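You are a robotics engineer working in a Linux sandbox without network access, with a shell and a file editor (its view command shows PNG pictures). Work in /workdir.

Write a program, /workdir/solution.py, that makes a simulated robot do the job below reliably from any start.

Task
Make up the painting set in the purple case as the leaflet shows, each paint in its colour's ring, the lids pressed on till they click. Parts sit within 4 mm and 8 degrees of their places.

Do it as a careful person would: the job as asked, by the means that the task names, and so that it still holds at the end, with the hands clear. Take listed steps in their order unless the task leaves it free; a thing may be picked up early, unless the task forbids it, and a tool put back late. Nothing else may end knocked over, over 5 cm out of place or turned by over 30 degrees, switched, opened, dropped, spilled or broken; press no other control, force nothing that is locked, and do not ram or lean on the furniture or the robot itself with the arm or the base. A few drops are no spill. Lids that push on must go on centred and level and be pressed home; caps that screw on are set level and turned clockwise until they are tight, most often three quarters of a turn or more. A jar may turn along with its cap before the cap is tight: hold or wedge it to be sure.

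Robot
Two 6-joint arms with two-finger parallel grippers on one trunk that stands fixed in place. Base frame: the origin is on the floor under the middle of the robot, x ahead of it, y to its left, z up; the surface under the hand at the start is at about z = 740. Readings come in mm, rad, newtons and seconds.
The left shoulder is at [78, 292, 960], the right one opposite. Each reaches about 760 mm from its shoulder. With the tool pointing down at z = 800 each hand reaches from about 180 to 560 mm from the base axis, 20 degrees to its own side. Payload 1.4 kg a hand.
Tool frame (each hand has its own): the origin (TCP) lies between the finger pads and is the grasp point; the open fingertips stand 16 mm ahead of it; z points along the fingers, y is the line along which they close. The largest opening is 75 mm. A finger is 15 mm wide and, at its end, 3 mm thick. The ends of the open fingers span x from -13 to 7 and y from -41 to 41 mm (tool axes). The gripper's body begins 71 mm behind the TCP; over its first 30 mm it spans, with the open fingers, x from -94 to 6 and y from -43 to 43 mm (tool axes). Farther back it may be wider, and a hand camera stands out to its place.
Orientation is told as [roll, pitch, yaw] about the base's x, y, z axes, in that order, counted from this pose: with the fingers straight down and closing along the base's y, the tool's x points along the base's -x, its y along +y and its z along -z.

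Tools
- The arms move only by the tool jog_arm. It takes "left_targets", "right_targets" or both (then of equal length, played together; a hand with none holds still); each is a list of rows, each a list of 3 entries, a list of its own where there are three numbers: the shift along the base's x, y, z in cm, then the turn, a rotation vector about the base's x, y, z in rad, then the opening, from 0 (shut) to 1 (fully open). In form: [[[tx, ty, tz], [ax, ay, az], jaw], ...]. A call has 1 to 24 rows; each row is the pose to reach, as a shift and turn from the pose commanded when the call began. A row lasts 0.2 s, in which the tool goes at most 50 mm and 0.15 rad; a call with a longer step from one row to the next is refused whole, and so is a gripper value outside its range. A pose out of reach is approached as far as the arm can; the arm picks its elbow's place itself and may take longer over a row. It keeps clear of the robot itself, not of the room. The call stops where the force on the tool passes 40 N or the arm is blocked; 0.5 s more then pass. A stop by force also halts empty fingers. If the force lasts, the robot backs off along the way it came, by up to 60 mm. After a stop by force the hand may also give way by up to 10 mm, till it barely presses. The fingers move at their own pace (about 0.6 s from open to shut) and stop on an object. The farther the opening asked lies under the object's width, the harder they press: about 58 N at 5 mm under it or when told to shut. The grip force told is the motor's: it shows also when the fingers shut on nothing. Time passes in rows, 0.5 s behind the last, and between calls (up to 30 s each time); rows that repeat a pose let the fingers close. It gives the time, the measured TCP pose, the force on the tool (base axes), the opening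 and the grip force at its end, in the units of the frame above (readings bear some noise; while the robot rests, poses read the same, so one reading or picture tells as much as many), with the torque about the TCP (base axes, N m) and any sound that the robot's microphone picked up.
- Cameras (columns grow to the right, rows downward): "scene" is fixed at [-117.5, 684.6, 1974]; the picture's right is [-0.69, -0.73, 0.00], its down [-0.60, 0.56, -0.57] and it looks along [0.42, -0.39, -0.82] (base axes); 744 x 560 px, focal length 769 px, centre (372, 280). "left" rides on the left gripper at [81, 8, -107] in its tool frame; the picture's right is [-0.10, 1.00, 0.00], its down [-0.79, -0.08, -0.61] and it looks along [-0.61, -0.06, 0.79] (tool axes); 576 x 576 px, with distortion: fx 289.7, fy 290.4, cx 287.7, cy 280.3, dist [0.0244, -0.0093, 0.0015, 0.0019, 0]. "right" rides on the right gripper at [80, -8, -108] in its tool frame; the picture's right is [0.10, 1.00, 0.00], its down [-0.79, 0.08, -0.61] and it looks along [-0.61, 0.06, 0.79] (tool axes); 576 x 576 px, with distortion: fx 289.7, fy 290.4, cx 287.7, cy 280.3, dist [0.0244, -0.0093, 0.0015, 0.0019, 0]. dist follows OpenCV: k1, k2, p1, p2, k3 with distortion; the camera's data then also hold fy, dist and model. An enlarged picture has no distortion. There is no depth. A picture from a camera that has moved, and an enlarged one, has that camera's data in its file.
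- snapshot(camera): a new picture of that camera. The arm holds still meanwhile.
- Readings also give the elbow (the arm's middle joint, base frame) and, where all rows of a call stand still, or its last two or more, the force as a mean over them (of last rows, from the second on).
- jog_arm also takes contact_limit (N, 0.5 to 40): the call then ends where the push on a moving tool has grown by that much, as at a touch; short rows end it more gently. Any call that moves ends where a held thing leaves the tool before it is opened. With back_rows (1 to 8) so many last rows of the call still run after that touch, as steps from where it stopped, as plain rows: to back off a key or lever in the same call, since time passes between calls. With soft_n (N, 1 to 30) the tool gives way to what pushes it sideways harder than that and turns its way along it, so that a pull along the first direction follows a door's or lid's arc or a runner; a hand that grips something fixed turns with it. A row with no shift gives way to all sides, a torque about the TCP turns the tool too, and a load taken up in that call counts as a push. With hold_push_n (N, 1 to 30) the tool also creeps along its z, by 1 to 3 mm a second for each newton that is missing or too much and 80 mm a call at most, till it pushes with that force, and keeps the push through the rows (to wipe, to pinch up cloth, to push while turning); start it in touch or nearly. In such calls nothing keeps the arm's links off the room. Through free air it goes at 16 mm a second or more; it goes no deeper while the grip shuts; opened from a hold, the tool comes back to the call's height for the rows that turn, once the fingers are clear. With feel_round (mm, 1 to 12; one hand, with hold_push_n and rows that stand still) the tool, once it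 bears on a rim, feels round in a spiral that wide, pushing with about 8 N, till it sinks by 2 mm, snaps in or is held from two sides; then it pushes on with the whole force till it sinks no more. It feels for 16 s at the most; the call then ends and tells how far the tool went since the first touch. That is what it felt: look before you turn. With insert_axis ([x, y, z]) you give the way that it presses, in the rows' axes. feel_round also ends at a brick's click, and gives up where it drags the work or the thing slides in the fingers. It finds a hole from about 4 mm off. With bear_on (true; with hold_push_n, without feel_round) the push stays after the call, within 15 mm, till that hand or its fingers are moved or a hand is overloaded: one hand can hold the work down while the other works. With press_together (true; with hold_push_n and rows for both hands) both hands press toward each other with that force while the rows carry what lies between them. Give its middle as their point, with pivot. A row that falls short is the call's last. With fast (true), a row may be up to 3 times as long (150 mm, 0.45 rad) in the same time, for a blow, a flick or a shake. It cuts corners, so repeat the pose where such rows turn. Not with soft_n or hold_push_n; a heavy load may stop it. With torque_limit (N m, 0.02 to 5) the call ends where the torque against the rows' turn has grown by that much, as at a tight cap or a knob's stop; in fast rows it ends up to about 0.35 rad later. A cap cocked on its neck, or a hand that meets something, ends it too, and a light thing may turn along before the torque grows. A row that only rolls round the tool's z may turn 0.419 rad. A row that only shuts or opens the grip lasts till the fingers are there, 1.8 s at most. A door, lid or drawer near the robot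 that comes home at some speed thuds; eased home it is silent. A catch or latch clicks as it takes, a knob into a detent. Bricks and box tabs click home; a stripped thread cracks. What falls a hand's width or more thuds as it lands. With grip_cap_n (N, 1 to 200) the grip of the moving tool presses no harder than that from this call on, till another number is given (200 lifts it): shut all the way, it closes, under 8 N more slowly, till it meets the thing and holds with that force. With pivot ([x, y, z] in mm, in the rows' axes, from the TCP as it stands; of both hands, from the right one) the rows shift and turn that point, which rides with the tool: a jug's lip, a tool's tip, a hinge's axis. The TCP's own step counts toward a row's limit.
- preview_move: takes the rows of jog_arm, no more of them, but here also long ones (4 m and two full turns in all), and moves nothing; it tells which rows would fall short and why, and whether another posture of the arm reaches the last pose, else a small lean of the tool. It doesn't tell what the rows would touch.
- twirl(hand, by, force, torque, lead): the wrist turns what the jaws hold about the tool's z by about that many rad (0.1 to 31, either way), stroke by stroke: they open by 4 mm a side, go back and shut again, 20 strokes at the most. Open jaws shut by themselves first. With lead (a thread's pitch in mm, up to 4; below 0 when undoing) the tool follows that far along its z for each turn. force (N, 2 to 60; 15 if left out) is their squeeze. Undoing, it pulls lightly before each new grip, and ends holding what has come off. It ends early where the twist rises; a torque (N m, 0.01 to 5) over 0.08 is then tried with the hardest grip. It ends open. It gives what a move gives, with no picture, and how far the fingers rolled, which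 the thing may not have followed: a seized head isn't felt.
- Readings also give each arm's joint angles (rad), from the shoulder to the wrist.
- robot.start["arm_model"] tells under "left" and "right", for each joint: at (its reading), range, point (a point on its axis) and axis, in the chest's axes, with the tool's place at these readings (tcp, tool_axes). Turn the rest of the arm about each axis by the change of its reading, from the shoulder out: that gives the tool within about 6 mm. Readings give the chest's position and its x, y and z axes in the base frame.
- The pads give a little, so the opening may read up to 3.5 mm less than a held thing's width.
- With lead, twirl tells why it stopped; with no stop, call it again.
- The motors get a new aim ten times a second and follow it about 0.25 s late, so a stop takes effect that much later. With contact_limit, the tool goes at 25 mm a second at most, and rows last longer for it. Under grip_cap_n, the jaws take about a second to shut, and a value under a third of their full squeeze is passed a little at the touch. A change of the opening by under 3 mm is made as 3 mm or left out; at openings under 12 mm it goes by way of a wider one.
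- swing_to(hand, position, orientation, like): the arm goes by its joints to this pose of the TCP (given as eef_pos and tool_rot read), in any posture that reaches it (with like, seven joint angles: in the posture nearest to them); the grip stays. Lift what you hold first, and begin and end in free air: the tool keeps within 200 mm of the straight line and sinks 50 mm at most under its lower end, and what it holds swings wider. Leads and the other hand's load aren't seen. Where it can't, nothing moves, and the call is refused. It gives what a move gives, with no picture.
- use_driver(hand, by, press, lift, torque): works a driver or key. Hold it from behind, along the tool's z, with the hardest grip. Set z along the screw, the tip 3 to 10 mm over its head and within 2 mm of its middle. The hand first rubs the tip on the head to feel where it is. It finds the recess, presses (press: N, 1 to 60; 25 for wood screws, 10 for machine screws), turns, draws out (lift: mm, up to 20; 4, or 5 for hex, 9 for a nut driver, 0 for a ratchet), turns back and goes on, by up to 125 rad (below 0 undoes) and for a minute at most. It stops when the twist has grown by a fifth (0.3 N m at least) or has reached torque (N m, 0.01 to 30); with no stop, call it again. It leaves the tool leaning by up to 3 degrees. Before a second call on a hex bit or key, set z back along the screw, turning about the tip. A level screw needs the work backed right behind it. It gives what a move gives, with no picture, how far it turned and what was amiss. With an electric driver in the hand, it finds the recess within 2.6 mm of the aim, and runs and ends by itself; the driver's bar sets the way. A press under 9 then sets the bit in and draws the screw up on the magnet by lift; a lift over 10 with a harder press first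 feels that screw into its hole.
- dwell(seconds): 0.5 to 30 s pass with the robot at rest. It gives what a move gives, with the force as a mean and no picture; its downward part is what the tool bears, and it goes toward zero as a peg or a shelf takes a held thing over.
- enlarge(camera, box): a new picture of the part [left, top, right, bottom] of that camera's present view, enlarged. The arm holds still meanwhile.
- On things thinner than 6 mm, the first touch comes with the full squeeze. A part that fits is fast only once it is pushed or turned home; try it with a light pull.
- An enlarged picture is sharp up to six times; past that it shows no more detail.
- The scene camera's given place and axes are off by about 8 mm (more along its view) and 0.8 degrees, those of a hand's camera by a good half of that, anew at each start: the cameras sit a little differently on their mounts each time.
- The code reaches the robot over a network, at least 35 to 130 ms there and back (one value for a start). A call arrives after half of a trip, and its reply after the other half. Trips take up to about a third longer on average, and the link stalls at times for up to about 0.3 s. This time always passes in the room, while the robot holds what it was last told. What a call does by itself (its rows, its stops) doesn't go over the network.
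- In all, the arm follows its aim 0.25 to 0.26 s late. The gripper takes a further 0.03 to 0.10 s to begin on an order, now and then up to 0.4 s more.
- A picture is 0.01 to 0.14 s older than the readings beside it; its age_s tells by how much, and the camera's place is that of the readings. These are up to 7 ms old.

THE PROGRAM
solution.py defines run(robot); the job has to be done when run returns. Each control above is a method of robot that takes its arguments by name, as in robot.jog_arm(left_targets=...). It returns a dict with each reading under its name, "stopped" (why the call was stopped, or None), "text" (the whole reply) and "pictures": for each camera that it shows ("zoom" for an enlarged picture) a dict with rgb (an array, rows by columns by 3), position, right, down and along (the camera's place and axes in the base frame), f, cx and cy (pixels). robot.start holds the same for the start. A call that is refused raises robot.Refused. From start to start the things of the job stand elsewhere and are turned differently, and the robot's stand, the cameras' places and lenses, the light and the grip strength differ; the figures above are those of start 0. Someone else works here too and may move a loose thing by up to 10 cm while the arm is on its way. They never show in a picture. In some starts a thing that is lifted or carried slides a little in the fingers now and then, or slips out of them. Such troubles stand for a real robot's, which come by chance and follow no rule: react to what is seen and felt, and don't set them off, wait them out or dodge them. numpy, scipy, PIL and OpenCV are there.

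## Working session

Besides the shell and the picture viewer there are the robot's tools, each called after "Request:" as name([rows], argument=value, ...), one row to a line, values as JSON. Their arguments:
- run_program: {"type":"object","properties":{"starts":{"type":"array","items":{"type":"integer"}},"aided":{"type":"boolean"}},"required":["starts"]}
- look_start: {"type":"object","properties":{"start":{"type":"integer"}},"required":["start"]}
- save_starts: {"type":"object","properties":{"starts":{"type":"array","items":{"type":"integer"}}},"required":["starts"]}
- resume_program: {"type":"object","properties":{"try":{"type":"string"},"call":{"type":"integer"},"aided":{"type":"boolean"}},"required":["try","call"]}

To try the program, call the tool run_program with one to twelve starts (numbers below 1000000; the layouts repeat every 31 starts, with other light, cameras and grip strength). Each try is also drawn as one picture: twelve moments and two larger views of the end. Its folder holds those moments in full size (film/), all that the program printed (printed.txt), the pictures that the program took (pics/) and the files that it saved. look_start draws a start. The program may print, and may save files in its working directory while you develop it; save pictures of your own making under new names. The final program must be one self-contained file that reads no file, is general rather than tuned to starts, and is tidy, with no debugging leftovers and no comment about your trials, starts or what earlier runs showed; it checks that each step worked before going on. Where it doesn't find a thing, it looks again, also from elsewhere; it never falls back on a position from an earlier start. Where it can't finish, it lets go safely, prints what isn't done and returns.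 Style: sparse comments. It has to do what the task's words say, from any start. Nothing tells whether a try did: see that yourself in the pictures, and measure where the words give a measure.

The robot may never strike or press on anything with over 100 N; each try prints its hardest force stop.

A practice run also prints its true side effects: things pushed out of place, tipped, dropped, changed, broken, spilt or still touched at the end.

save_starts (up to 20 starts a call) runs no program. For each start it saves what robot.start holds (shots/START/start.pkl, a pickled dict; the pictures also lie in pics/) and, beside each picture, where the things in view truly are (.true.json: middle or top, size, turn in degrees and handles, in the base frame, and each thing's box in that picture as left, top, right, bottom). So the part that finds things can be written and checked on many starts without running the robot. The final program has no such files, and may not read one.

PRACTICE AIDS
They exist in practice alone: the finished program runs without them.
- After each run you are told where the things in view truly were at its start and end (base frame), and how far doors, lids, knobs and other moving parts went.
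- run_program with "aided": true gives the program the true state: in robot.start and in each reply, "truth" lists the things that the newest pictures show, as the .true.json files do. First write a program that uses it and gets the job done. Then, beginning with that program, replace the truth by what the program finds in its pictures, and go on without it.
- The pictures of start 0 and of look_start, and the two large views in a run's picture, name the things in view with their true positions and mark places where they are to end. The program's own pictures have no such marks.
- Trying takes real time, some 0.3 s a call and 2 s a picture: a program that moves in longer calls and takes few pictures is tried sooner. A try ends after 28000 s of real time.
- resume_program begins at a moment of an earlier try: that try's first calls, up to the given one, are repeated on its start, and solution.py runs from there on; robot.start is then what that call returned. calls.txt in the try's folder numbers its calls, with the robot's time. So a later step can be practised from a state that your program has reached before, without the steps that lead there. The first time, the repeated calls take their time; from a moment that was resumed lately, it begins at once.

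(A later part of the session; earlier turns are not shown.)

```bash
cd /workdir; cat src/60_sight.py src/40_arm.py
```

```text
def body_points(model):
    return np.r_[lifted(model.rim[::2], 0), lifted(model.rim[::2], model.height)]


def in_frame(T, mm, deg):
    """A prior whose spreads are given along the axes of T."""
    M = np.kron(np.eye(2), T[:3, :3])
    return M @ stiffness(mm, deg) @ M.T


class Sight:
    """Keeps the calibration and the world up to date from pictures."""

    def __init__(self, rig, world):
        self.rig, self.cal, self.world = rig, rig.cal, world

    def mask(self, view, cam, bodies):
        """Hides (model, pose) pairs in a copy of the view."""
        view = copy.copy(view)
        view.hidden = view.hidden.copy()
        for model, T in bodies:
            P = apply(T, body_points(model))
            depth = (P - cam[:3, 3]) @ cam[:3, 2]
            if depth.min() > 10:
                view.hide(view.project(cam, P), 1.0 * view.f / depth.mean())
        return view

    def bodies(self, without=None):
        return [(p.model, self.world.pose_of(p)) for p in self.world.parts if p is not without]

    def case_corners(self, margin=25):
        return apply(self.cal.case(), [[x * (160 + margin), y * (104 + margin), FOAM] for x in (-1, 1) for y in (-1, 1)])

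    def case(self, view, bodies=(), rough=False):
        """The case's pose as it shows in this view, or None."""
        filled = [p.place for p in self.world.parts if p.place]
        cam = self.cal.camera(view)
        view = self.mask(view, cam, bodies)
        eye = inv(self.cal.case()) @ cam
        if rough:
            eye = align_case_roughly(view, eye, stiffness(20, 4))
        eye, information, good, share = align_case(view, eye, stiffness(10, 3), filled)
        if good < 60 or share < 0.4:
            note("no case", view.name, good, share)  # dev
            return None
        noise = stiffness(0.05, 0.01) if view.name == "scene" else stiffness(0.5, 0.15)
        surprise = self.cal.learn(view.name, lambda x: inv(self.cal.case(x)) @ self.cal.camera(view, x), eye,
                                  information, noise)
        cam = self.cal.camera(view)
        eye = align_case(view, inv(self.cal.case()) @ cam, stiffness(1.0, 0.25), filled, (4, 3), eye)[0]
        note("case", view.name, good, share, surprise)  # dev
        return cam @ inv(eye)

    def fingers(self, view):
        mount, information = align_fingers(view, self.cal.mount(view.name), (12, 8, 4, 3))
        if information is None:
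            return False
        self.cal.learn(view.name, lambda x: self.cal.mount(view.name, x), mount, information, stiffness(0.4, 0.15))
        return True

    def scan(self, view, low, high, without=None):
        """Takes in the parts that show on the table between two corners."""
        world, cam = self.world, self.cal.camera(view)

        def skip(P):
            return world.on_case(P, 6) or world.behind_leaflet(P) > 0

        found = []
        for fit in detect(view, cam, low, high, skip):
            if not skip(fit.pose[:3, 3]):
                found.append(world.absorb(fit))
        note("scan", view.name, [p and (p.model.name, p.xy.round().tolist()) for p in found])  # dev
        return [part for part in found if part]

    def lying(self, view, part, span=22):
        """The part's pose where it is thought to lie, or None."""
        model, cam = part.model, self.cal.camera(view)
        choices = [(model, yaw_of(part.pose) + a * DEG) for a in ((0, -9, 9) if model.symmetry else (0,))]
        fit = best_fit(view, cam, part.pose[:3, 3], choices, span)
        if fit is None:
            return None
        T = flat(*fit.pose[:2, 3], yaw_of(fit.pose), self.world.ground(model, fit.pose[:2, 3]))
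        fit = Fit(view.about(cam, T[:3, 3], 70), cam, model, T, stiffness([15, 15, 1.5], [0.5, 0.5, 15]), (1.5, 1, 1),
                  fit.pose)
        fit.sharpen(view, cam)
        note("lying", model.name, between(part.pose, fit.pose)[:3], fit.pose[2, 3], fit.share, fit.shown)  # dev
        show(view, cam, fit)  # dev
        return fit.pose if fit.share > 0.5 else None

    def in_hand(self, view, model, held):
        """The part's pose in the tool's frame, looked for about `held`, or None."""
        cam = self.cal.camera(view)
        tool = cam @ inv(self.cal.mount(view.name))
        guess = tool @ held
        best = Fit(view, cam, model, guess, in_frame(tool, [2, 1, 2], [1, 2.5, 2]), (2.5, 1.5, 1, 1))
        if best.share < 0.65:
            wide = in_frame(tool, [10, 1.5, 10], [3, 15, 8])
            for x, z, pitch in itertools.product((0, -5, 5), (0, -5, 5, 10), (0, -12, 12)):
                start = nudged(guess, np.r_[tool[:3, :3] @ [x, 0, z], tool[:3, 1] * pitch * DEG])
                fit = Fit(view, cam, model, guess, wide, (4, 2.5, 1.5, 1), start)
                best = fit if fit.share > best.share + 0.08 else best
        best.sharpen(view, cam)
        note("in hand", between(guess, best.pose)[:3], between(guess, best.pose)[3:] / DEG, best.share, best.shown)  # dev
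        show(view, cam, best)  # dev
        return inv(tool) @ best.pose if best.share > 0.45 else None

    def seated(self, view, part):
        """Whether the part shows in its place."""
        cam, T = self.cal.camera(view), self.world.pose_of(part)
        model = part.model if part.model.name in COUNTS else Sunk(part.model, FOAM - FLOOR + 1)
        fit = Fit(view, cam, model, T, stiffness([1.5, 1.5, 0.7], 2), (2.5, 1.5, 1))
        off = between(T, fit.pose)
        note("seated", model.name, off[:3], off[3:] / DEG, fit.share, fit.shown)  # dev
        show(view, cam, fit)  # dev
        return fit.share > 0.4 and norm(off[:3]) < 3.5


LOW = np.array([-2.58, -1.53, 0.27, -1.53, 0.06, -2.05])
HIGH = np.array([3.0, 2.05, 3.05, 1.53, 3.08, 2.05])
TOOL = np.array([44.0, 0.0, 166.3])
PARKED = np.array([-1.75, -0.5, 2.0, 1.5, np.pi / 2, 0.0])
FLEX = np.array([0.0, 0.036, 0.023, 0.64, 1.25, 0.0]) * DEG


def root(hand):
    return np.array([60.0, 300.0 * SIDE[hand], 960.0])


def links(hand, q):
    s = SIDE[hand]
    steps = [pose(root(hand), rz(-s * q[..., 0])), pose((20, 0, 0), ry(q[..., 1])), pose((0, 0, 264), ry(q[..., 2])),
             pose((-60, 0, 245), ry(q[..., 3])), pose((0, 0, 74), rx(-s * (q[..., 4] - np.pi / 2))),
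             pose(R=rz(-s * q[..., 5])) @ pose(TOOL)]
    for i in range(1, 6):
        steps[i] = steps[i - 1] @ steps[i]
    return steps


def forward(hand, q):
    return links(hand, q)[-1]


def inverse(hand, T):
    """Joint angles for tool poses, and by how many mm the stretched arm would overreach them."""
    s, R = SIDE[hand], T[..., :3, :3]
    w = T[..., :3, 3] - R @ TOOL - root(hand)
    azimuth = np.arctan2(w[..., 1], w[..., 0])
    M = rz(-azimuth) @ R
    pitch, side = np.arctan2(M[..., 0, 2], M[..., 2, 2]) % (2 * np.pi), -np.arcsin(M[..., 1, 2].clip(-1, 1))
    N = rx(-side) @ ry(-pitch) @ M
    u, v = norm(w[..., :2]) - 20 - 74 * np.sin(pitch), w[..., 2] - 74 * np.cos(pitch)
    upper, fore = 264.0, np.hypot(60, 245)
    bend = np.arccos(((u * u + v * v - upper ** 2 - fore ** 2) / (2 * upper * fore)).clip(-1, 1))
    q2 = np.arctan2(u, v) - np.arctan2(fore * np.sin(bend), upper + fore * np.cos(bend))
    q3 = bend + np.arctan2(60, 245)
    q = vec(-s * azimuth, q2, q3, pitch - q2 - q3, np.pi / 2 - s * side, -s * np.arctan2(N[..., 1, 0], N[..., 0, 0]))
    return q, upper + fore - np.hypot(u, v)


def flex(hand, q):
    """How far the links' weight bends each joint beyond its reading."""
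    L = links(hand, q)
    joints = [T[..., :3, 3] for T in L]
    middles = [(A + B) / 2 for A, B in zip(joints[1:4], joints[2:5])]
    middles += [(L[4] @ [0, 0, 20, 1])[..., :3], (L[5] @ [-39, 0, -96, 1])[..., :3]]
    bent = np.zeros(q.shape)
    for j in range(1, 5):
        lever = sum(w * (p - joints[j]) for p, w in zip(middles[j - 1:], (11.8, 9.8, 4.4, 3.9, 5.9)[j - 1:]))
        axis = -SIDE[hand] * L[j][..., :3, 0] if j == 4 else L[j][..., :3, 1]
        bent[..., j] = (np.cross(lever, -UP) * axis).sum(-1) / 1000 * FLEX[j]
    return bent


def crowding(T):
    """By how many mm a read tool pose must go forward for the hand to clear the robot's own body."""
    P = apply(T, [[x, y, -67] for x in (-86, 0) for y in (-55, 55)] + [[80, 0, -108]])
    beyond = (P[..., 2] - [900, 900, 900, 900, 880]).clip(0) + (abs(P[..., 1]) - 500).clip(0)
    return ([176, 176, 176, 176, 200] - 3 * beyond - P[..., 0]).max(-1).clip(0)


def attitude(heading, tilt=0.0, lean=0.0):
    """The tool's axes: facing `heading`, the closing line leaning, the fingers tilted forward about it."""
    return rz(heading) @ rx(lean) @ ry(-tilt) @ DOWN


def polar(hand, T):
    """A tool pose as radius, azimuth, height, heading off the azimuth, tilt and lean of the closing line."""
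    d, R = T[:3, 3] - root(hand), T[:3, :3] @ DOWN
    azimuth, heading = np.arctan2(d[1], d[0]), np.arctan2(-R[0, 1], R[1, 1])
    return np.array([norm(d[:2]), azimuth, T[2, 3], wrap(heading - azimuth), np.arctan2(R[2, 0], R[2, 2]),
                     np.arcsin(R[2, 1])])


def from_polar(hand, c):
    r, azimuth, z, heading, tilt, lean = np.moveaxis(c, -1, 0)
    p = vec(r * np.cos(azimuth) + root(hand)[0], r * np.sin(azimuth) + root(hand)[1], z)
    return pose(p, attitude(azimuth + heading, tilt, lean))


def sweep(hand, A, B, n):
    """Poses from A to B, straight but for keeping off the arm's base; what is level at both ends stays level."""
    c = np.linspace(polar(hand, A), polar(hand, B), n)
    d = np.linspace(A[:2, 3], B[:2, 3], n) - root(hand)[:2]
    c[:, 0], c[:, 1] = np.maximum(norm(d), min(c[0, 0], c[-1, 0], 400)), np.arctan2(d[:, 1], d[:, 0])
    return from_polar(hand, c)


class Calibration:
    """A Kalman filter for the arms' true joint zeros, bases and camera mounts, the scene camera and the case."""
    PART = {"left": slice(0, 17), "right": slice(17, 34), "scene": slice(34, 40), "case": slice(40, 43)}

    def __init__(self, mounts):
        self.mounts = mounts
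        arm = np.r_[np.array([1.8, 0.6, 0.8, 3, 2.5, 2.5]) * DEG, 24, 22, 3, 0.25 * DEG, 0.35 * DEG,
                    [4.5] * 3, [0.4 * DEG] * 3]
        self.cov = np.diag(np.r_[arm, arm, [12.0] * 3, [1.0 * DEG] * 3, 0, 0, 0] ** 2)
        self.x = np.zeros(43)
        self.x[[1, 18]], self.x[[10, 27]] = 0.65 * DEG, -1.0 * DEG

    def of(self, name, x=None):
        return (self.x if x is None else x)[self.PART[name]]

    def base(self, hand, x=None):
        return nudged(pose(root(hand)), np.r_[self.of(hand, x)[6:11], 0]) @ pose(-root(hand))

    def offsets(self, hand, q, x=None):
        return self.of(hand, x)[:6] + flex(hand, q)

    def tool(self, hand, q, x=None):
        return self.base(hand, x) @ forward(hand, q + self.offsets(hand, q, x))

    def joints(self, hand, T):
        q, spare = inverse(hand, inv(self.base(hand)) @ T)
        return q - self.offsets(hand, q), spare

    def mount(self, hand, x=None):
        return nudged(self.mounts[hand], self.of(hand, x)[11:])

    def camera(self, view, x=None):
        if view.name == "scene":
            return nudged(view.given, self.of("scene", x))
        read = view.given @ inv(self.mounts[view.name])
        return self.tool(view.name, view.q, x) @ inv(forward(view.name, view.q)) @ read @ self.mount(view.name, x)

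    def case(self, x=None):
        return flat(*self.of("case", x))

    def loosen_case(self, mm):
        self.cov[40:, 40:] += np.diag([mm, mm, mm / 120]) ** 2

    def learn(self, name, predict, seen, information, noise):
        """Takes in a seen pose; gives how many spreads it lay off the prediction."""
        cov = np.linalg.inv(information + stiffness(100, 30)) + np.linalg.inv(noise)
        x = self.x
        for _ in range(3):
            T = predict(x)
            J = np.zeros((6, len(x)))
            for i in np.r_[self.PART[name], self.PART["case"]]:
                J[:, i] = between(T, predict(x + 1e-5 * (np.arange(len(x)) == i))) / 1e-5
            off = between(T, seen) + J @ (x - self.x)
            S = J @ self.cov @ J.T + cov
            surprise = np.sqrt(off @ np.linalg.solve(S, off) / 6)
            gain = self.cov @ J.T @ np.linalg.inv(S + cov * max(surprise ** 2 / 4 - 1, 0))
            x = self.x + gain @ off
        self.x, self.cov = x, self.cov - gain @ J @ self.cov
        self.cov = (self.cov + self.cov.T) / 2
        return surprise
```

```bash
cd /workdir; cat src/36_parts.py src/15_shapes.py | cut -c1-220
```

```text
class Upright:
    """A part with upright walls, in its own frame: z from its foot, turned as it lies in the case."""
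    GRID = 0.25
    rest = 0.0

    def __init__(self, name, rim, height, rounding, symmetry, colour="white"):
        self.name, self.height, self.rounding, self.symmetry, self.colour = name, height, rounding, symmetry, colour
        self.spin = 0 if symmetry else 2
        self.rim = resample(rim, 1.5)
        self.out = outward(self.rim)
        self.radius = norm(self.rim).max()
        self.layers = [("white", lifted(self.rim, z)) for z in np.linspace(0, height - rounding / 2, 7)]
        inside = np.zeros((320, 320), np.uint8)
        cv2.fillPoly(inside, [np.round((rim / self.GRID + 159.5) * 16).astype(np.int32)], 1, shift=4)
        self.depth = cv2.distanceTransform(inside, cv2.DIST_L2, 5) * self.GRID

    def blocks(self, P, eye):
        """Whether the lines of sight through the points P pass through the part."""
        z = np.linspace(0.1, self.height - 0.1, 40)
        d = P - eye
        d[:, 2] = np.minimum(d[:, 2], -0.05 * norm(d[:, :2]))
        xy = P[:, None, :2] + d[:, None, :2] * ((z - P[:, 2:]) / d[:, 2:])[..., None]
        inset = self.rounding - np.sqrt(self.rounding ** 2 - np.maximum(z - self.height + self.rounding, 0) ** 2)
        return (sample(self.depth, xy / self.GRID + 159.5) > inset + 0.3).any(1)

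    def edges(self, eye):
        """The outline as seen from eye: points, tangents, inward directions and the colours inside."""
        N = lifted(self.out, 0)
        along, r = np.cross(UP, N), self.rounding
        centre = lifted(self.rim, self.height - r) - r * N
        ray = unit(centre - eye)
        away = (ray * N).sum(1)
        top = unit(N * abs(ray[:, 2:]) + UP * abs(away)[:, None])
        near = away < 0
        P = np.where(near[:, None], lifted(self.rim, 0), centre + r * top)
        N = np.where(near[:, None], unit(N - UP), top)
        grazing = np.flatnonzero(near != np.roll(near, 1))
        for z in np.arange(2, self.height - r, 1.5):
            P = np.r_[P, lifted(self.rim[grazing], z)]
            N, along = np.r_[N, lifted(self.out[grazing], 0)], np.r_[along, np.tile(UP, (len(grazing), 1))]
        free = ~self.blocks(P + 0.6 * N, eye)
        return P[free], along[free], -N[free], np.zeros((free.sum(), 3))

    def creases(self, eye):
        return self.edges(eye)[:2]


class Pot(Upright):
    LABEL, NECK, MOUTH, PAINT = 0.9, 21.0, 13.33, 27.7

    def __init__(self, colour):
        super().__init__(colour, circle(15, 96), 30.0, 1.6, 0, colour)
        hue = "red" if colour == "pink" else colour
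        self.layers = [(hue if z < self.NECK else "white", lifted(self.rim, z)) for z in (0, 7, 14, 20, 21, 25, 30)]
        self.layers.append((hue, lifted(circle(12.8), 29.3)))

    def edges(self, eye):
        P, along, inward, tints = super().edges(eye)
        P[:, 2] = np.maximum(P[:, 2], self.LABEL)
        tints[P[:, 2] < self.NECK] = TINT[self.colour]
        N = lifted(circle(1, 56), 0)
        facing = (N * unit(eye * [1, 1, 0])).sum(1)
        band = (facing > 0.3) & (norm(eye[:2]) > 0.2 * eye[2])
        mouth = N * self.MOUTH + UP * np.where(facing > 0, 30, self.PAINT)[:, None]
        steep = eye[2] - 30 > np.where(facing > 0, 0.1, 0.6) * norm(eye[:2])
        more = np.r_[(N * 15 + UP * self.NECK)[band], mouth[steep]]
        around = np.cross(UP, unit(more * [1, 1, 0]))
        into = np.where(more[:, 2:] == self.NECK, -UP, np.cross(UP, around))
        return (np.r_[P, more], np.r_[along, around], np.r_[inward, into],
                np.r_[tints, np.tile(TINT[self.colour], (len(more), 1))])

    def creases(self, eye):
        return turned_lines(eye, 15, (self.LABEL, self.NECK, 29), ((14.1, 30), (self.MOUTH, 30)))


class Lid(Upright):
    def __init__(self):
        super().__init__("lid", circle(17.5, 96), 11.7, 1.3, 0)


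def turned_lines(eye, radius, levels, on_top):
    """The lines on a round part that show from eye, as points and tangents."""
    N = lifted(circle(1, 72), 0)
    near = N[N @ unit(eye * [1, 1, 0]) > 0.35]
    rings = [near * radius + z * UP for z in levels] + [N * r + z * UP for r, z in on_top if eye[2] > z + 8]
    P = np.concatenate(rings)
    turn_off = np.arccos(min(radius / norm(eye[:2]), 1))
    z = np.arange(levels[0] + 1, levels[-1], 1.0)
    sides = np.concatenate([radius * rz(a) @ unit(eye * [1, 1, 0]) + z[:, None] * UP for a in (turn_off, -turn_off)])
    return np.r_[P, sides], np.r_[unit(np.cross(UP, P)), np.tile(UP, (len(sides), 1))]


class Brush:
    """Lies along y with its bristles ahead."""
    name, symmetry, spin, height, radius, rest = "brush", 1, 1, 10.0, 63.0, 12.0
    END, FERRULE, BRISTLES, TIP = -62.5, 27.5, 44.5, 62.5

    def __init__(self):
        self.rim = resample(np.array([[5, self.END], [5, self.TIP], [-5, self.TIP], [-5, self.END]]), 2.5)
        self.out = outward(self.rim)
        spans = (("red", self.END, self.FERRULE), ("grey", self.FERRULE, self.BRISTLES), ("tan", self.BRISTLES, 60))
        self.layers = [(hue, np.array([[w, a, z], [w, b, z], [-w, b, z], [-w, a, z]]))
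                       for w, z in ((3.5, 1.5), (5, 5), (3.5, 8.5)) for hue, a, b in spans]

    def edges(self, eye):
        axis = np.array([0.0, 1.0, 0.0])
        y = np.arange(self.END + 2, self.FERRULE - 1, 2.0)
        centre = vec(0, np.r_[y, y], 5)
        N = unit(np.cross(centre - eye, axis)) * np.repeat([1, -1], len(y))[:, None]
        parts = [(centre + 5 * N, np.tile(axis, (len(N), 1)), -N)]
        ring = np.insert(circle(1, 40), 1, 0, axis=1)
        facing = ring @ unit((eye - [0, 0, 5]) * [1, 0, 1])
        for y, inward, shown in ((self.FERRULE, -axis, facing > 0.3),
                                 (self.END, axis, facing * np.sign(eye[1] - self.END) > 0.3)):
            parts.append((5 * ring[shown] + [0, y, 5], np.cross(ring[shown], axis), np.tile(inward, (shown.sum(), 1))))
        P, along, inward = [np.concatenate(p) for p in zip(*parts)]
        return P, along, inward, np.tile(TINT["handle"], (len(P), 1))

    def creases(self, eye):
        return self.edges(eye)[:2]


class Sunk:
    """A part of which only what stands above a level shows."""

    def __init__(self, model, depth):
        self.whole, self.depth, self.name, self.spin = model, depth, model.name, model.spin

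    def edges(self, eye):
        edges = self.whole.edges(eye)
        return [e[edges[0][:, 2] > self.depth] for e in edges]


def shrunk(P, by):
    P = resample(P, 0.5)
    Q = P - by * outward(P)
    return Q[norm(Q[:, None] - P).min(1) > by - 0.03]


MODELS = {name: Upright(name, shrunk(outline(POCKETS[name]), 1.05), height, rounding, symmetry)
          for name, height, rounding, symmetry in (("star", 16.7, 2.4, 5), ("butterfly", 16.1, 2.0, 1),
                                                   ("daisy", 16.1, 2.7, 6), ("frog", 16.7, 2.0, 1),
                                                   ("heart", 18.4, 1.8, 1), ("paw", 15.9, 1.7, 1))}
MODELS.update({colour: Pot(colour) for colour in PAINTS})
MODELS.update(lid=Lid(), brush=Brush())


def off_white(logs, white):
    d = logs - white
    return np.hypot(greenness(d), 0.25 * (d[..., 0] - d[..., 2]))


def hue_maps(logs, white):
    """For each hue, from -1 to 1, how much the pixels look like it."""
    c, light = chroma(logs - white), (logs - white).mean(-1)
    plain = (0.085 - off_white(logs, white)) / 0.04
    maps = {"white": np.minimum(plain, (light + 0.95) / 0.15), "grey": plain + 0.5,
            "tan": np.minimum((c[..., 0] - c[..., 2] - 0.12) / 0.1, (c[..., 0] - c[..., 1] + 0.02) / 0.03)}
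    for hue, tint, least in (("red", "handle", 0.2), ("yellow", "yellow", 0.6), ("green", "green", 0.33),
                             ("blue", "blue", 0.3)):
        amount = c @ unit(TINT[tint])
        maps[hue] = np.minimum((amount - least) / 0.08, (amount / (norm(c) + 1e-6) - 0.82) / 0.06)
    return {hue: m.clip(-1, 1).astype(np.float32) for hue, m in maps.items()}


def match(view, cam, spot, choices, span):
    """Slides silhouettes over the picture round a spot. Gives (score, model, pose), the best first."""
    middle = np.r_[spot[:2], spot[2] + 8]
    centre, scale = view.project(cam, middle), view.f / max((middle - cam[:3, 3]) @ cam[:3, 2], 30)
    half = int(max(model.radius for model, _ in choices) * 1.25 + 14)
    steps = np.arange(-half - span, half + span + 1)
    u = centre + scale * vec(*np.meshgrid(steps, steps))
    shown = view.shows(u)
    maps = {hue: m * shown for hue, m in hue_maps(sample(view.log, u), view.white).items()}
    found = []
    for model, yaw in choices:
        T = flat(*spot[:2], yaw, spot[2])
        hues = sorted({hue for hue, _ in model.layers})
        drawn = np.zeros((2 * half + 1, 2 * half + 1), np.uint8)
        for hue, P in model.layers:
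            corners = ((view.project(cam, apply(T, P)) - centre) / scale + half).clip(-999, 999)
            cv2.fillPoly(drawn, [np.round(corners * 8).astype(np.int32)], hues.index(hue) + 1, shift=3)
        score = sum(cv2.matchTemplate(maps[hue], (drawn == i + 1).astype(np.float32), cv2.TM_CCORR)
                    for i, hue in enumerate(hues))
        _, best, _, at = cv2.minMaxLoc(score)
        T[:2, 3] = view.ground(cam, centre + scale * (np.array(at) - span), middle[2])[:2]
        found.append((best, model, T))
    return sorted(found, key=lambda f: -f[0])


class Fit:
    """A part's pose fitted to its edges in a picture, with the share of the visible edge that agrees."""

    def __init__(self, view, cam, model, guess, prior, reaches=(4, 2.5, 1.5, 1), start=None):
        self.model, self.pose = model, guess if start is None else start
        self.share, self.shown, self.information, self.points = 0.0, 0.0, np.zeros((6, 6)), np.zeros((0, 2))
        scale = view.f / max((guess[:3, 3] - cam[:3, 3]) @ cam[:3, 2], 30)
        if model.spin:
            axis = np.r_[0, 0, 0, guess[:3, model.spin]]
            prior = prior + 1e6 * np.outer(axis, axis)
        self.guess, self.prior = guess, prior
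        for reach in reaches:
            eye = inv(self.pose) @ cam
            P, along, inward, tints = model.edges(eye[:3, 3])
            u, n = view.normals(eye, P, along, inward)
            shown = view.shows(u) & view.shows(u - 3 * n)
            if shown.sum() < 12:
                self.share = 0.0
                return
            P, u, n, tints = apply(self.pose, P[shown]), u[shown], n[shown], tints[shown]
            pixels = max(round(reach * scale), 3)
            offset, strength, _, _ = scan(view, u, n, pixels, lambda c: self.likeness(c, tints, view.white))
            ok = (strength > 0.025) & view.shows(u + (offset[:, None] - 2) * n)
            g = view.slopes(cam, P[ok], n[ok])
            x, H, r = robust_step(np.c_[g, np.cross(P[ok] - self.pose[:3, 3], g)], offset[ok], prior,
                                  between(self.pose, guess), max(0.6, 0.25 * scale, pixels / 5))
            self.pose, self.information = nudged(self.pose, x), H / 4
            self.share = np.exp(-0.5 * (r / max(0.8, 0.45 * scale)) ** 2).sum() / len(u)
            self.shown, self.points = shown.mean(), u[ok] + offset[ok, None] * n[ok]

    def sharpen(self, view, cam):
        """Moves the pose onto the sharpest lines nearby, trying several distances from the camera."""
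        for ranges in ((0, -1.5, 1.5, -3, 3, -5, 5), (0,)):
            eye, middle = inv(self.pose) @ cam, apply(self.pose, UP * self.model.height / 2)
            scale = view.f / ((middle - cam[:3, 3]) @ cam[:3, 2])
            P, along = self.model.creases(eye[:3, 3])
            u, n = view.normals(eye, P, along, along)
            shown = view.shows(u)
            if shown.sum() < 12:
                return self
            P, u, n = apply(self.pose, P[shown]), u[shown], n[shown]
            offsets, weights = ridges(view, u, n, max(1.1 * scale, 3))
            g = view.slopes(cam, P, n)
            J = np.c_[g, np.cross(P - self.pose[:3, 3], g)]
            pull, tries = between(self.pose, self.guess), []
            for further in ranges:
                x = np.r_[further * unit(middle - cam[:3, 3]), 0, 0, 0]
                for spread in np.maximum(scale * np.array([0.22, 0.15, 0.1, 0.07, 0.07, 0.07]), 0.5):
                    near = weights * np.exp(-0.5 * ((offsets - (J @ x)[:, None]) / spread) ** 2)
                    w = near / (near.sum(1, keepdims=True) + 0.15) / (2 * spread) ** 2
                    x = np.linalg.solve(J.T @ (J * w.sum(1)[:, None]) + self.prior,
                                        J.T @ (w * offsets).sum(1) + self.prior @ pull)
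                tries.append((np.log1p(near.sum(1) / 0.15).sum() / 4 - 0.5 * (x - pull) @ self.prior @ (x - pull), x))
            self.pose = nudged(self.pose, max(tries, key=lambda t: t[0])[1])
        return self

    @staticmethod
    def likeness(logs, tints, white):
        pale = 0.3 * np.minimum((logs - white).mean(-1) + 0.7, 0) - np.minimum(off_white(logs, white), 0.3)
        coloured = 0.4 * ((logs - white) * unit(tints)[:, None]).sum(-1)
        return np.where(tints.any(1)[:, None], coloured, pale)


LYING = stiffness([15, 15, 3], [1.5, 1.5, 15])
FAR_OFF = stiffness([15, 15, 0.1], [0.5, 0.5, 15])


def paint_of(view, cam, T):
    """Tells red from pink by the deepest colour, as glare pales the paint."""
    side = 15 * unit((cam[:3, 3] - T[:3, 3]) * [1, 1, 0])
    depth = 0
    for P in (lifted(circle(7, 12), 28), np.array([rz(a) @ side + z * UP for a in (-0.5, 0, 0.5) for z in (8, 12, 16)])):
        u = view.project(cam, T[:3, 3] + P)
        logs = sample(view.log, u[None])[0]
        depth = max(depth, np.median((logs[:, 0] - logs[:, 1]) * view.shows(u)))
    return "red" if depth > 0.92 else "pink"


def best_fit(view, cam, spot, choices, span, tries=4):
    view = view.about(cam, spot, 70)
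    fits, found = [], match(view, cam, spot, choices, span)
    for score, model, T in found:
        if score < max(60, 0.7 * found[0][0]) or len(fits) == tries:
            break
        period = 2 * np.pi / max(model.symmetry, 1)
        if not any(f.model is model and abs(wrap(yaw_of(f.pose) - yaw_of(T), period)) < 16 * DEG for f in fits):
            fits.append(Fit(view, cam, model, T, FAR_OFF if view.name == "scene" else LYING))
            fits[-1].merit = fits[-1].share + 0.5 * score / found[0][0]
    best = max(fits, key=lambda f: f.merit, default=None)
    if best is None or best.share < 0.6 or best.shown < 0.5:
        return None
    if best.model.name in ("red", "pink"):
        best.model = MODELS[paint_of(view, cam, best.pose)]
    return best


def turns_of(model):
    period = 360 / model.symmetry if model.symmetry else 1
    return [(model, a * DEG) for a in np.arange(0, period, 12)]


def detect(view, cam, low, high, skip):
    """All the parts that show between two corners of the table, but for spots that `skip` turns down."""
    step = 2.0
    logs, shown, P = view.plan_view(cam, TABLE + 14, low, high, step)
    maps = {hue: np.where(shown, m, -1).astype(np.float32) for hue, m in hue_maps(logs, view.white).items()}
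    reach = norm(vec(*np.mgrid[-30:31, -30:31])) * step
    disc, ring = [m.astype(np.float32) / m.sum() for m in (reach <= 11, abs(reach - 52) < 8)]
    thing = cv2.filter2D(np.max([maps[hue] for hue in ("white", "red", "yellow", "green", "blue")], 0), -1, disc)
    bare = shown & (table_green(logs) | (logs.mean(-1) < view.light - 0.8))
    thing[cv2.filter2D(bare.astype(np.float32), -1, ring) < 0.25 * cv2.filter2D(shown.astype(np.float32), -1, ring)] = -1
    thing = cv2.GaussianBlur(thing, (0, 0), 3)
    choices = [c for name, model in MODELS.items() if name not in ("pink", "brush") for c in turns_of(model)]
    fits = []
    for _ in range(40):
        i = np.unravel_index(thing.argmax(), thing.shape)
        if thing[i] < 0.25:
            break
        fit = None if skip(P[i]) else best_fit(view, cam, np.r_[P[i][:2], TABLE], choices, 16)
        thing[norm(P - P[i]) < 22] = -1
        if fit and not any(norm(f.pose[:2, 3] - fit.pose[:2, 3]) < 20 for f in fits):
            fits.append(fit)
            thing[norm(P[..., :2] - fit.pose[:2, 3]) < fit.model.radius + 6] = -1
    count, labels = cv2.connectedComponents((maps["red"] > 0).astype(np.uint8))
    for label in range(1, count):
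        points = P[labels == label]
        if 80 < len(points) < 600 and not skip(points.mean(0)):
            middle, (w, h), angle = cv2.minAreaRect(points[:, :2].astype(np.float32))
            if max(w, h) > 50 and min(w, h) < 35:
                yaw = angle * DEG + (w > h) * np.pi / 2
                fits.append(best_fit(view, cam, np.r_[middle, TABLE + Brush.rest],
                                     [(MODELS["brush"], yaw + a) for a in (0, np.pi)], 35))
    return [f for f in fits if f]
# Outlines about their middles, as x y pairs in tenths of a millimetre.
POCKETS = {
    "star": """-4 234 -13 230 -20 223 -60 154 -87 125 -123 106 -206 88 -222 77 -224 72 -224 63 -215 45 -165 -11
        -146 -46 -140 -85 -146 -169 -142 -184 -135 -191 -131 -192 -121 -191 -37 -159 2 -153 41 -160 109 -191
        124 -194 134 -193 142 -187 147 -168 139 -88 144 -49 165 -9 221 55 224 64 223 74 217 82 208 86 130
        103 90 123 62 151 18 224 6 232""",
    "butterfly": """233 187 221 196 198 206 168 210 153 210 120 200 67 172 27 175 17 173 6 164 -16 130 -24 124 -33 120
        -43 120 -47 122 -71 147 -80 152 -90 154 -100 152 -124 135 -129 133 -198 141 -238 133 -263 117 -278
        97 -287 74 -290 49 -288 35 -274 -3 -242 -41 -208 -62 -156 -78 -152 -81 -150 -85 -151 -90 -179 -126
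        -184 -140 -186 -154 -184 -174 -178 -193 -169 -206 -152 -224 -140 -232 -121 -239 -96 -240 -81 -236
        -41 -217 3 -169 16 -160 34 -152 64 -152 112 -165 152 -167 181 -161 210 -142 226 -117 231 -103 229
        -68 225 -59 212 -43 186 -29 179 -23 179 -18 182 -14 211 6 234 32 239 41 259 87 263 132 262 141 250
        169""",
    "daisy": """116 197 88 208 63 209 54 206 7 177 -3 176 -54 207 -64 208 -89 207 -103 204 -121 194 -132 185 -145
        169 -153 146 -150 96 -152 87 -160 81 -196 65 -215 48 -223 30 -228 16 -228 -14 -221 -38 -206 -58 -198
        -64 -157 -83 -154 -86 -151 -96 -153 -146 -151 -155 -137 -182 -118 -198 -90 -209 -60 -209 -46 -204 -9
        -179 1 -176 10 -180 52 -207 86 -209 96 -207 119 -197 144 -172 154 -144 150 -89 157 -83 198 -64 216
        -47 227 -19 228 11 227 21 220 40 211 51 196 64 159 80 152 87 150 96 151 151 149 161 139 178 125 192""",
    "frog": """261 8 252 31 244 44 179 106 139 181 132 188 116 199 82 209 58 208 48 205 4 181 -5 178 -15 177 -48
        188 -70 199 -104 204 -119 200 -127 195 -156 167 -161 159 -174 111 -183 93 -239 43 -248 32 -261 4
        -264 -35 -256 -69 -236 -104 -208 -132 -174 -154 -124 -175 -94 -181 -15 -187 50 -183 104 -174 156
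        -157 196 -136 231 -108 248 -83 259 -61 264 -36 264 -11""",
    "heart": """-82 270 -116 262 -157 243 -192 215 -218 185 -241 146 -256 104 -264 65 -265 15 -256 -45 -239 -97 -212
        -156 -183 -203 -150 -240 -113 -274 -81 -289 -42 -293 16 -278 87 -240 156 -191 216 -138 250 -95 275
        -46 289 8 291 62 286 97 273 135 248 166 228 181 171 201 81 206 2 257 -42 269""",
    "paw": """-64 251 -81 241 -91 230 -109 184 -128 148 -194 95 -201 88 -214 61 -218 46 -221 12 -216 -28 -206 -77
        -191 -119 -170 -153 -136 -189 -115 -204 -75 -224 -46 -232 8 -236 53 -230 91 -217 124 -195 141 -177
        170 -130 184 -104 218 -5 221 30 218 50 213 64 205 76 158 135 134 200 126 212 105 226 86 231 61 232
        27 222 18 222 -6 240 -15 245 -54 252""",
}
```

```bash
cd /workdir; cat src/20_view.py src/35_gripper.py; sed -n 1,145p src/30_case.py | cut -c1-200
```

```text
def given_pose(picture):
    u, _, vt = np.linalg.svd(np.array([picture["right"], picture["down"], picture["along"]]).T)
    return pose(picture["position"], u @ vt)


class View:
    """An undistorted picture. Camera poses are given apart from it, as frame-from-camera."""

    def __init__(self, picture, name=None, white=(5.44, 5.42, 5.34)):
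        self.name, self.rgb, self.given = name, picture["rgb"], given_pose(picture)
        self.f = picture["f"]
        self.centre = np.array([picture["cx"], picture["cy"]]) - 0.5
        self.size = np.array(self.rgb.shape[1::-1])
        self.smooth = cv2.GaussianBlur(self.rgb.astype(np.float32), (0, 0), 0.8)
        self.log = np.log(self.smooth + 10)
        self.hidden = np.zeros(self.rgb.shape[:2], np.uint8)
        self.white = white_of(self.log[::4, ::4], white)
        self.light = self.white.mean()

    def about(self, cam, P, radius):
        """A copy whose white has the tint of the light round a point."""
        view = copy.copy(self)
        u = self.project(cam, P + vec(*np.mgrid[-1:1:70j, -1:1:70j], 0) * radius)
        view.white = self.light + chroma(white_of(sample(self.log, u)[self.shows(u)], self.white))
        return view

    def project(self, cam, P):
        v = (np.asarray(P) - cam[:3, 3]) @ cam[:3, :3]
        return self.f * v[..., :2] / np.maximum(v[..., 2:], 1e-3) + self.centre

    def rays(self, cam, u):
        u = np.asarray(u, float)
        return np.concatenate([(u - self.centre) / self.f, np.ones(u.shape[:-1] + (1,))], -1) @ cam[:3, :3].T

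    def ground(self, cam, u, z):
        d = self.rays(cam, u)
        return cam[:3, 3] + d * (z - cam[2, 3]) / np.minimum(d[..., 2:], -1e-3)

    def plan_view(self, cam, z, low, high, step):
        """The log colours on a level grid (rows along y), where they show, and the grid's points."""
        X, Y = np.meshgrid(np.arange(low[0], high[0], step), np.arange(low[1], high[1], step))
        P = vec(X, Y, z)
        u = self.project(cam, P)
        return sample(self.log, u), self.shows(u), P

    def shows(self, u, margin=2):
        ok = ((u > margin) & (u < self.size - 1 - margin)).all(-1)
        i = np.where(ok[..., None], u, 0).astype(int)
        return ok & (self.hidden[i[..., 1], i[..., 0]] == 0)

    def hide(self, u, grow=0, mask=None):
        mask = self.hidden if mask is None else mask
        hull = cv2.convexHull(np.clip(u, -9000, 9000).round().astype(np.int32))
        cv2.fillConvexPoly(mask, hull, 1)
        if grow:
            cv2.polylines(mask, [hull], True, 1, int(2 * grow) + 1)

    def slopes(self, cam, P, n):
        """How far points move along the picture normals n per unit of their own shift."""
        v = (P - cam[:3, 3]) @ cam[:3, :3]
        g = np.c_[n, -(n * v[:, :2]).sum(1) / v[:, 2]] * self.f / v[:, 2:]
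        return g @ cam[:3, :3].T

    def normals(self, cam, P, along, across):
        u = self.project(cam, P)
        t = unit(self.project(cam, P + 0.1 * along) - u)
        n = np.c_[t[:, 1], -t[:, 0]]
        side = ((self.project(cam, P + 0.1 * across) - u) * n).sum(1)
        return u, n * np.where(side < 0, -1, 1)[:, None]


def sample(image, u):
    u = np.clip(u, -1e4, 1e4).astype(np.float32)
    return cv2.remap(image, u[..., 0], u[..., 1], cv2.INTER_LINEAR, borderMode=cv2.BORDER_REPLICATE)


def peak(g, k):
    i = np.arange(len(k))
    k = np.clip(k, 1, g.shape[1] - 2)
    a, b, c = g[i, k - 1], g[i, k], g[i, k + 1]
    return k + np.clip(0.5 * (a - c) / np.minimum(a - 2 * b + c, -1e-9), -1, 1)


def scan(view, u, n, reach, measure):
    """Along each normal, the place where a measure of the log colour rises most.

    Gives its offset in pixels, its strength and the log colours before and behind it."""
    s = np.arange(-reach - 3, reach + 3.1, 0.5)
    line, beside = u[:, None] + s[None, :, None] * n[:, None], 1.3 * n[:, None, ::-1] * [1, -1]
    values = sum(sample(view.smooth, line + k * beside) for k in (-1, 0, 1)) / 3
    logs = np.log(values + 10)
    level = measure(logs)
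    step = (level[:, 6:] - level[:, :-6])[:, 3:-3]
    k = (step * (1 - 0.35 * (s[6:-6] / reach) ** 2)).argmax(1)
    i = np.arange(len(k))
    sharp = norm(values[:, 2:] - values[:, :-2])
    near = abs(np.arange(sharp.shape[1]) - (k + 5)[:, None]) <= 3
    at = peak(sharp, (sharp * near).argmax(1))
    return s[0] + 0.5 * (at + 1), step[i, k], logs[i, k], logs[i, k + 12]


def ridges(view, u, n, reach, most=4):
    """Along each normal, the offsets of the sharpest changes of colour, with weights from 0 to 1."""
    s = np.arange(-reach - 1, reach + 1.1, 0.5)
    line, beside = u[:, None] + s[None, :, None] * n[:, None], 1.3 * n[:, None, ::-1] * [1, -1]
    values = sum(sample(view.smooth, line + k * beside) for k in (-1, 0, 1)) / 3
    sharp = norm(values[:, 2:] - values[:, :-2])
    tops = np.pad((sharp[:, 1:-1] > sharp[:, 2:]) & (sharp[:, 1:-1] >= sharp[:, :-2]), ((0, 0), (1, 1))) * sharp
    order = np.argsort(-tops, 1)[:, :most]
    strength = np.take_along_axis(tops, order, 1)
    offsets = s[0] + 0.5 * (vec(*[peak(sharp, k) for k in order.T]) + 1)
    return offsets, strength ** 2 / (strength ** 2 + 6 ** 2)


def chroma(logs):
    return logs - logs.mean(-1, keepdims=True)


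def greenness(logs):
    return logs[..., 1] - (logs[..., 0] + logs[..., 2]) / 2


def table_green(logs):
    return (abs(greenness(logs) - 0.18) < 0.09) & (logs[..., 1] > logs[..., 0])


def white_of(logs, otherwise):
    """The log colour that white has in the light which falls on the table."""
    table = logs[table_green(logs) & (logs.mean(-1) > 4.3)]
    if len(table) < 1200:
        return np.array(otherwise)
    return np.percentile(table.mean(1), 65) + 0.28 + np.median(chroma(table), 0) + [0.07, -0.11, 0.04]


def purpleness(logs):
    return np.minimum(logs[..., 0], logs[..., 2]) - logs[..., 1]


def robust_step(J, r, prior, pull, scale):
    """One reweighted least-squares step for J x = r, with a prior that pulls toward x = pull."""
    w = 1 / (1 + (r / (4 * scale)) ** 2)
    for _ in range(5):
        H = J.T @ (J * w[:, None]) / scale ** 2
        x = np.linalg.solve(H + prior, J.T @ (w * r) / scale ** 2 + prior @ pull)
        w = 1 / (1 + ((r - J @ x) / (1.5 * scale)) ** 2) ** 2
    return x, H, r - J @ x


def stiffness(mm, deg):
    return np.diag(1 / np.r_[np.broadcast_to(mm, 3), np.broadcast_to(deg, 3) * DEG] ** 2)


# A finger's corners in the tool frame, with y counted outward from its pad.
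FINGER_BACK = np.array([[5.7, 2.7, 16.0], [5.7, 7.0, -10.5], [5.7, 24.3, -51.5]])
FINGER_PAD = np.array([[5.3, 0.2, 16.5], [-6.5, 0.1, 16.2], [-18.5, 0.1, 2.5], [-46, 1.9, -27.5]])


def on_finger(P, side, opening):
    return (np.asarray(P, float) + [0, opening / 2, 0]) * [1, side, 1]


def along_line(corners, step):
    s = np.r_[0, np.cumsum(norm(np.diff(corners, axis=0)))]
    t = np.linspace(0, s[-1], int(s[-1] / step) + 2)
    return vec(*[np.interp(t, s, c) for c in corners.T])


def hide_gripper(view, mount, margin):
    view.hidden[:] = 0
    grow = margin * view.f / 130
    tip = np.r_[FINGER_BACK[:2], FINGER_PAD[:3]]
    base = np.r_[FINGER_BACK[1:], FINGER_PAD[2:], [[5.7, 28, -64], [-70, 2, -58], [5.7, 0, -64]]]
    for side in (-1, 1):
        for P in (tip, base):
            view.hide(view.project(mount, on_finger(P, side, view.opening)), grow)
    view.hide(view.project(mount, [[x, y, z] for y in (-66, 66) for x, z in ((6, -53), (10, -125))]), grow)


def align_fingers(view, mount, reaches):
    """Fits the camera's pose in the tool frame to the fingers' outlines; gives it and its information matrix."""
    parts = []
    for side in (-1, 1):
        for line, inward in ((FINGER_BACK, (0, -1, 0)), (FINGER_PAD, (0, 1, 0)),
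                             (np.array([[5.5, 0.9, 16.4], [5.5, 1.9, 16.4]]), (0, 0, -1))):
            P = on_finger(along_line(line, 1.5 if len(line) > 2 else 0.2), side, view.opening)
            P = P[1:-1][(P[1:-1, 2] > -40) & (P[1:-1, 0] > -36)]
            parts.append((P, unit(np.gradient(P, axis=0)), np.tile(np.multiply(inward, [1, side, 1]), (len(P), 1))))
    P, along, inward = [np.concatenate(p) for p in zip(*parts)]
    first, H = mount, None
    for reach in reaches:
        u, n = view.normals(mount, P, along, inward)
        offset, strength, _, behind = scan(view, u, n, reach, lambda c: -np.minimum(c.max(2), 4.7))
        ok = (strength > 0.2) & (abs(chroma(behind)).max(1) < 0.2)
        if ok.sum() < 40:
            return first, None
        g = view.slopes(mount, P[ok], n[ok])
        x, H, r = robust_step(-np.c_[g, np.cross(P[ok] - mount[:3, 3], g)], offset[ok], stiffness(4, 0.4),
                              between(mount, first), max(0.5, reach / 5))
        mount = nudged(mount, x)
    return mount, H / 6 if (abs(r) < 1).sum() > 0.45 * len(P) else None


def hide_arm(view, cam, frames):
    ball = np.r_[np.eye(3), -np.eye(3), unit(np.indices((2, 2, 2)).reshape(3, -1).T - 0.5)]
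    joints = list(frames[:5, :3, 3]) + list(apply(frames[5], [[-44, 0, -70], [0, 0, -20]]))
    for A, B in zip(joints, joints[1:]):
        P = np.r_[A + 55 * ball, B + 55 * ball]
        if ((P - cam[:3, 3]) @ cam[:3, 2]).min() > 30:
            view.hide(view.project(cam, P))


def hand_points(mount):
    """Points on the hand's outside, and for each the way it goes along y as the fingers open."""
    finger = [along_line(line, step) for line, step in (
        (np.r_[FINGER_BACK, [[5.7, 28, -64]]], 6), (np.array([[5.7, 0, 16.3], [5.7, 0, -40]]), 8),
        (np.array([[5.7, 2.7, 16.3], [-7, 2.7, 16.3], [-19, 5, 2.5], [-72, 20, -56]]), 6),
        (np.array([[5.7, 0, 16.3], [-7, 0, 16.3], [-19, 0, 2.5], [-72, 2, -56]]), 8))]
    finger = np.concatenate(finger)
    body = [along_line(np.array([[x, -45, z], [x, 45, z]]), 15) for x, z in ((7, -56), (7, -100), (-94, -71))]
    body.append(np.array([[-85, y, z] for y in (-35, 35) for z in (-120, -180, -240)]))
    camera = [apply(mount, along_line(np.array([[-14, -10, z], [14, -10, z]]), 7)) for z in (1, -10, -22)]
    camera.append(apply(mount, [[x, 12, z] for x in (-14, 14) for z in (1, -22)]))
    fixed = np.concatenate(body + camera)
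    return (np.r_[finger, finger * [1, -1, 1], fixed],
            np.r_[np.ones(len(finger)), -np.ones(len(finger)), np.zeros(len(fixed))])


# The case in its own frame: x along the row of rings, y toward it, z from the table.
FLOOR, FOAM, RING, RIM = 8.0, 16.0, 16.3, 17.6
FIGURES = {"star": (-68, 3), "butterfly": (0, 3), "daisy": (68, 3),
           "frog": (-68, -61), "heart": (0, -61), "paw": (68, -61)}
PAINTS = {"red": (-112, 68), "yellow": (-56, 68), "green": (0, 68), "blue": (56, 68), "pink": (112, 68)}
SLOTS = {"slot 1": (-128, -28), "slot 2": (128, -28)}
COLOURS = {"red": (205, 50, 45), "yellow": (225, 185, 40), "green": (60, 155, 75), "blue": (60, 125, 195),
           "pink": (235, 130, 155), "wood": (170, 130, 75), "foam": (100, 55, 125), "handle": (210, 65, 85), "white": (200, 200, 200)}
TINT = {k: chroma(np.log(np.add(c, 10.0))) for k, c in COLOURS.items()}


def slot_outline():
    a = np.linspace(0, np.pi / 2, 5)
    quarter = np.r_[np.c_[15 + 6 * np.cos(a), 11 + 6 * np.sin(a)], [[5.75, 17], [5.75, 63.7]]]
    half = np.r_[quarter, quarter[::-1] * [-1, 1]]
    return np.r_[half, -half]


class CaseModel:
    GRID = 0.25

    def __init__(self):
        self.holes = {k: outline(POCKETS[k]) + c for k, c in FIGURES.items()}
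        self.holes.update({k: slot_outline() + c for k, c in SLOTS.items()})
        self.holes.update({k: circle(15.7) + c for k, c in PAINTS.items()})
        cut = np.zeros((int(216 / self.GRID), int(328 / self.GRID)), np.uint8)
        for P in self.holes.values():
            cv2.fillPoly(cut, [np.round(self.cell(P) * 16).astype(np.int32)], 1, shift=4)
        self.inside = cv2.distanceTransform(cut, cv2.DIST_L2, 5) * self.GRID
        self.lips = {k: (resample(P, 2.5), outward(resample(P, 2.5))) for k, P in self.holes.items()}

    def cell(self, P):
        return (P[..., :2] + [164, 108]) / self.GRID - 0.5

    def depth_in_hole(self, P):
        return sample(self.inside, self.cell(P).reshape(-1, P.shape[-2], 2)).reshape(P.shape[:-1])

    def purple(self, P, eye):
        """Whether the foam is what shows at the points P of its top, seen from eye."""
        below = P + (P - eye) * (FOAM - FLOOR) / (eye[2] - FOAM)
        ok = (abs(P[..., :2]) < [154, 98]).all(-1)
        ok &= (self.depth_in_hole(P) == 0) | (self.depth_in_hole(below) == 0)
        for c in PAINTS.values():
            ok &= abs(norm(P[..., :2] - c) - 19) > 3
        return ok

    def edges(self, eye, filled):
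        """The foam's borders that show from eye: points, directions into the foam, colours beyond."""
        parts = [(lifted(circle(22, 40) + c, RING), circle(1, 40), k) for k, c in PAINTS.items()]
        for axis, half, length in ((0, 154, 98), (1, 98, 154)):
            for sign in (-1, 1):
                P = np.zeros((length // 2, 2))
                P[:, axis], P[:, 1 - axis] = sign * half, np.linspace(4 - length, length - 4, len(P))
                N = np.zeros_like(P)
                N[:, axis] = -sign
                parts.append((lifted(P, RIM if eye[axis] * sign > half else FOAM), N, "wood"))
        for name, (P, N) in self.lips.items():
            if name in filled or name in PAINTS:
                continue
            far = ((P - eye[:2]) * N).sum(1) > 0
            z = np.where(far, FLOOR, FOAM)
            other = lifted(P, z) + (lifted(P, z) - eye) * ((FOAM + FLOOR - 2 * z) / (z - eye[2]))[:, None]
            ok = self.depth_in_hole(other - lifted(N, 0)) > 1
            parts.append((lifted(P, z)[ok], N[ok], "wood"))
        return (np.concatenate([p[0] for p in parts]), lifted(np.concatenate([p[1] for p in parts]), 0),
                np.concatenate([np.tile(TINT[p[2]], (len(p[0]), 1)) for p in parts]))


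CASE = CaseModel()


def align_case_roughly(view, cam, prior):
    """Brings the camera's pose in the case's frame near by matching blurred maps of purple."""
    seen = np.clip((purpleness(view.log) - 0.12) / 0.16, 0, 1).astype(np.float32)
    first = cam
    X, Y = np.meshgrid(np.arange(-210, 211, 3.0), np.arange(-156, 157, 3.0))
    P = np.stack([X, Y, np.full_like(X, FOAM)], -1)
    for blur in (7, 7, 7, 4, 4, 4, 4, 2.5, 2.5, 2.5, 1.5, 1.5):
        u = view.project(cam, P)
        ok = view.shows(u).astype(np.float32)
        if ok.sum() < 300:
            break
        cover = cv2.GaussianBlur(ok, (0, 0), blur) + 1e-3
        have, want = [cv2.GaussianBlur(m * ok, (0, 0), blur) / cover
                      for m in (sample(seen, u), CASE.purple(P, cam[:3, 3]).astype(np.float32))]
        gy, gx = np.gradient((have + want) / 2, 3.0)
        use = (ok > 0) & (cover > 0.5)
        d = P[use] - cam[:3, 3]
        g = np.c_[gx[use], gy[use], -(gx[use] * d[:, 0] + gy[use] * d[:, 1]) / d[:, 2]]
        x = robust_step(np.c_[g, np.cross(d, g)], (have - want)[use], prior * blur ** 2,
                        between(cam, first), 0.2)[0]
        cam = nudged(cam, x)
    return cam


def align_case(view, cam, prior, filled=(), reaches=(9, 6, 4, 3), start=None):
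    """Fits the camera's pose in the case's frame to the foam's borders.

    Gives the pose, its information matrix, and the count and share of the border points that agree."""
    first, H, good, share = cam, np.zeros((6, 6)), 0, 0.0
    cam = cam if start is None else start
    for reach in reaches:
        P, N, beyond = CASE.edges(cam[:3, 3], filled)
        u, n = view.normals(cam, P, np.cross(UP, N), N)
        shown = view.shows(u) & view.shows(u + 3 * n) & view.shows(u - 3 * n)
        if shown.sum() < 20:
            return cam, H, 0, 0.0
        P, u, n, beyond = P[shown], u[shown], n[shown], beyond[shown]
        change = unit(TINT["foam"] - beyond)
        offset, strength, before, behind = scan(view, u, n, reach, lambda c: (c * change[:, None]).sum(2))
        ok = (strength > 0.1) & (purpleness(behind) > 0.08)
        ok &= (unit(chroma(before)) * unit(beyond)).sum(1) > 0.3
        if ok.sum() < 20:
            return cam, H, 0, 0.0
        g = view.slopes(cam, P[ok], n[ok])
        x, H, r = robust_step(-np.c_[g, np.cross(P[ok] - cam[:3, 3], g)], offset[ok], prior,
                              between(cam, first), max(0.6, reach / 5))
        cam = nudged(cam, x)
        good = int((abs(r) < 1).sum())
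        share = good / shown.sum()
    return cam, H / 4, good, share


def find_case(view, cam):
    """Searches the whole table; gives the case's pose or None."""
    logs, shown, P = view.plan_view(cam, TABLE + FOAM, (0, -700), (1000, 700), 5.0)
    seen = np.where(shown, np.where(purpleness(logs) > 0.2, 1, -1), 0).astype(np.float32)
    grid = vec(*np.meshgrid(np.arange(-210, 211, 5.0), np.arange(-210, 211, 5.0)), FOAM)
    guesses = []
    for yaw in np.arange(0, 360, 6) * DEG:
        Q = grid @ rz(yaw)
        template = np.where(CASE.purple(Q, np.array([0, 0, 1e6])), 1, -0.3 * (abs(Q[..., :2]) < [180, 124]).all(-1))
        score = cv2.filter2D(seen, -1, template.astype(np.float32), borderType=cv2.BORDER_CONSTANT)
        guesses.append((score.max(), *P.reshape(-1, 3)[score.argmax(), :2], yaw))
    best, most = None, 0
    for _, x, y, yaw in sorted(guesses, reverse=True)[:2]:
        for case in (flat(x, y, yaw), flat(x, y, yaw + np.pi)):
            eye = align_case_roughly(view, inv(case) @ cam, stiffness(40, 3))
            eye, _, good, share = align_case(view, eye, stiffness(15, 1), reaches=(4, 3, 2))
            if good > max(most, 100) and share > 0.35:
                middle = view.ground(cam, view.project(eye, np.array([[0, 0, FOAM], [100, 0, FOAM]])), TABLE + FOAM)
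                best, most = flat(*middle[0, :2], np.arctan2(*(middle[1] - middle[0])[1::-1])), good
    return best
```

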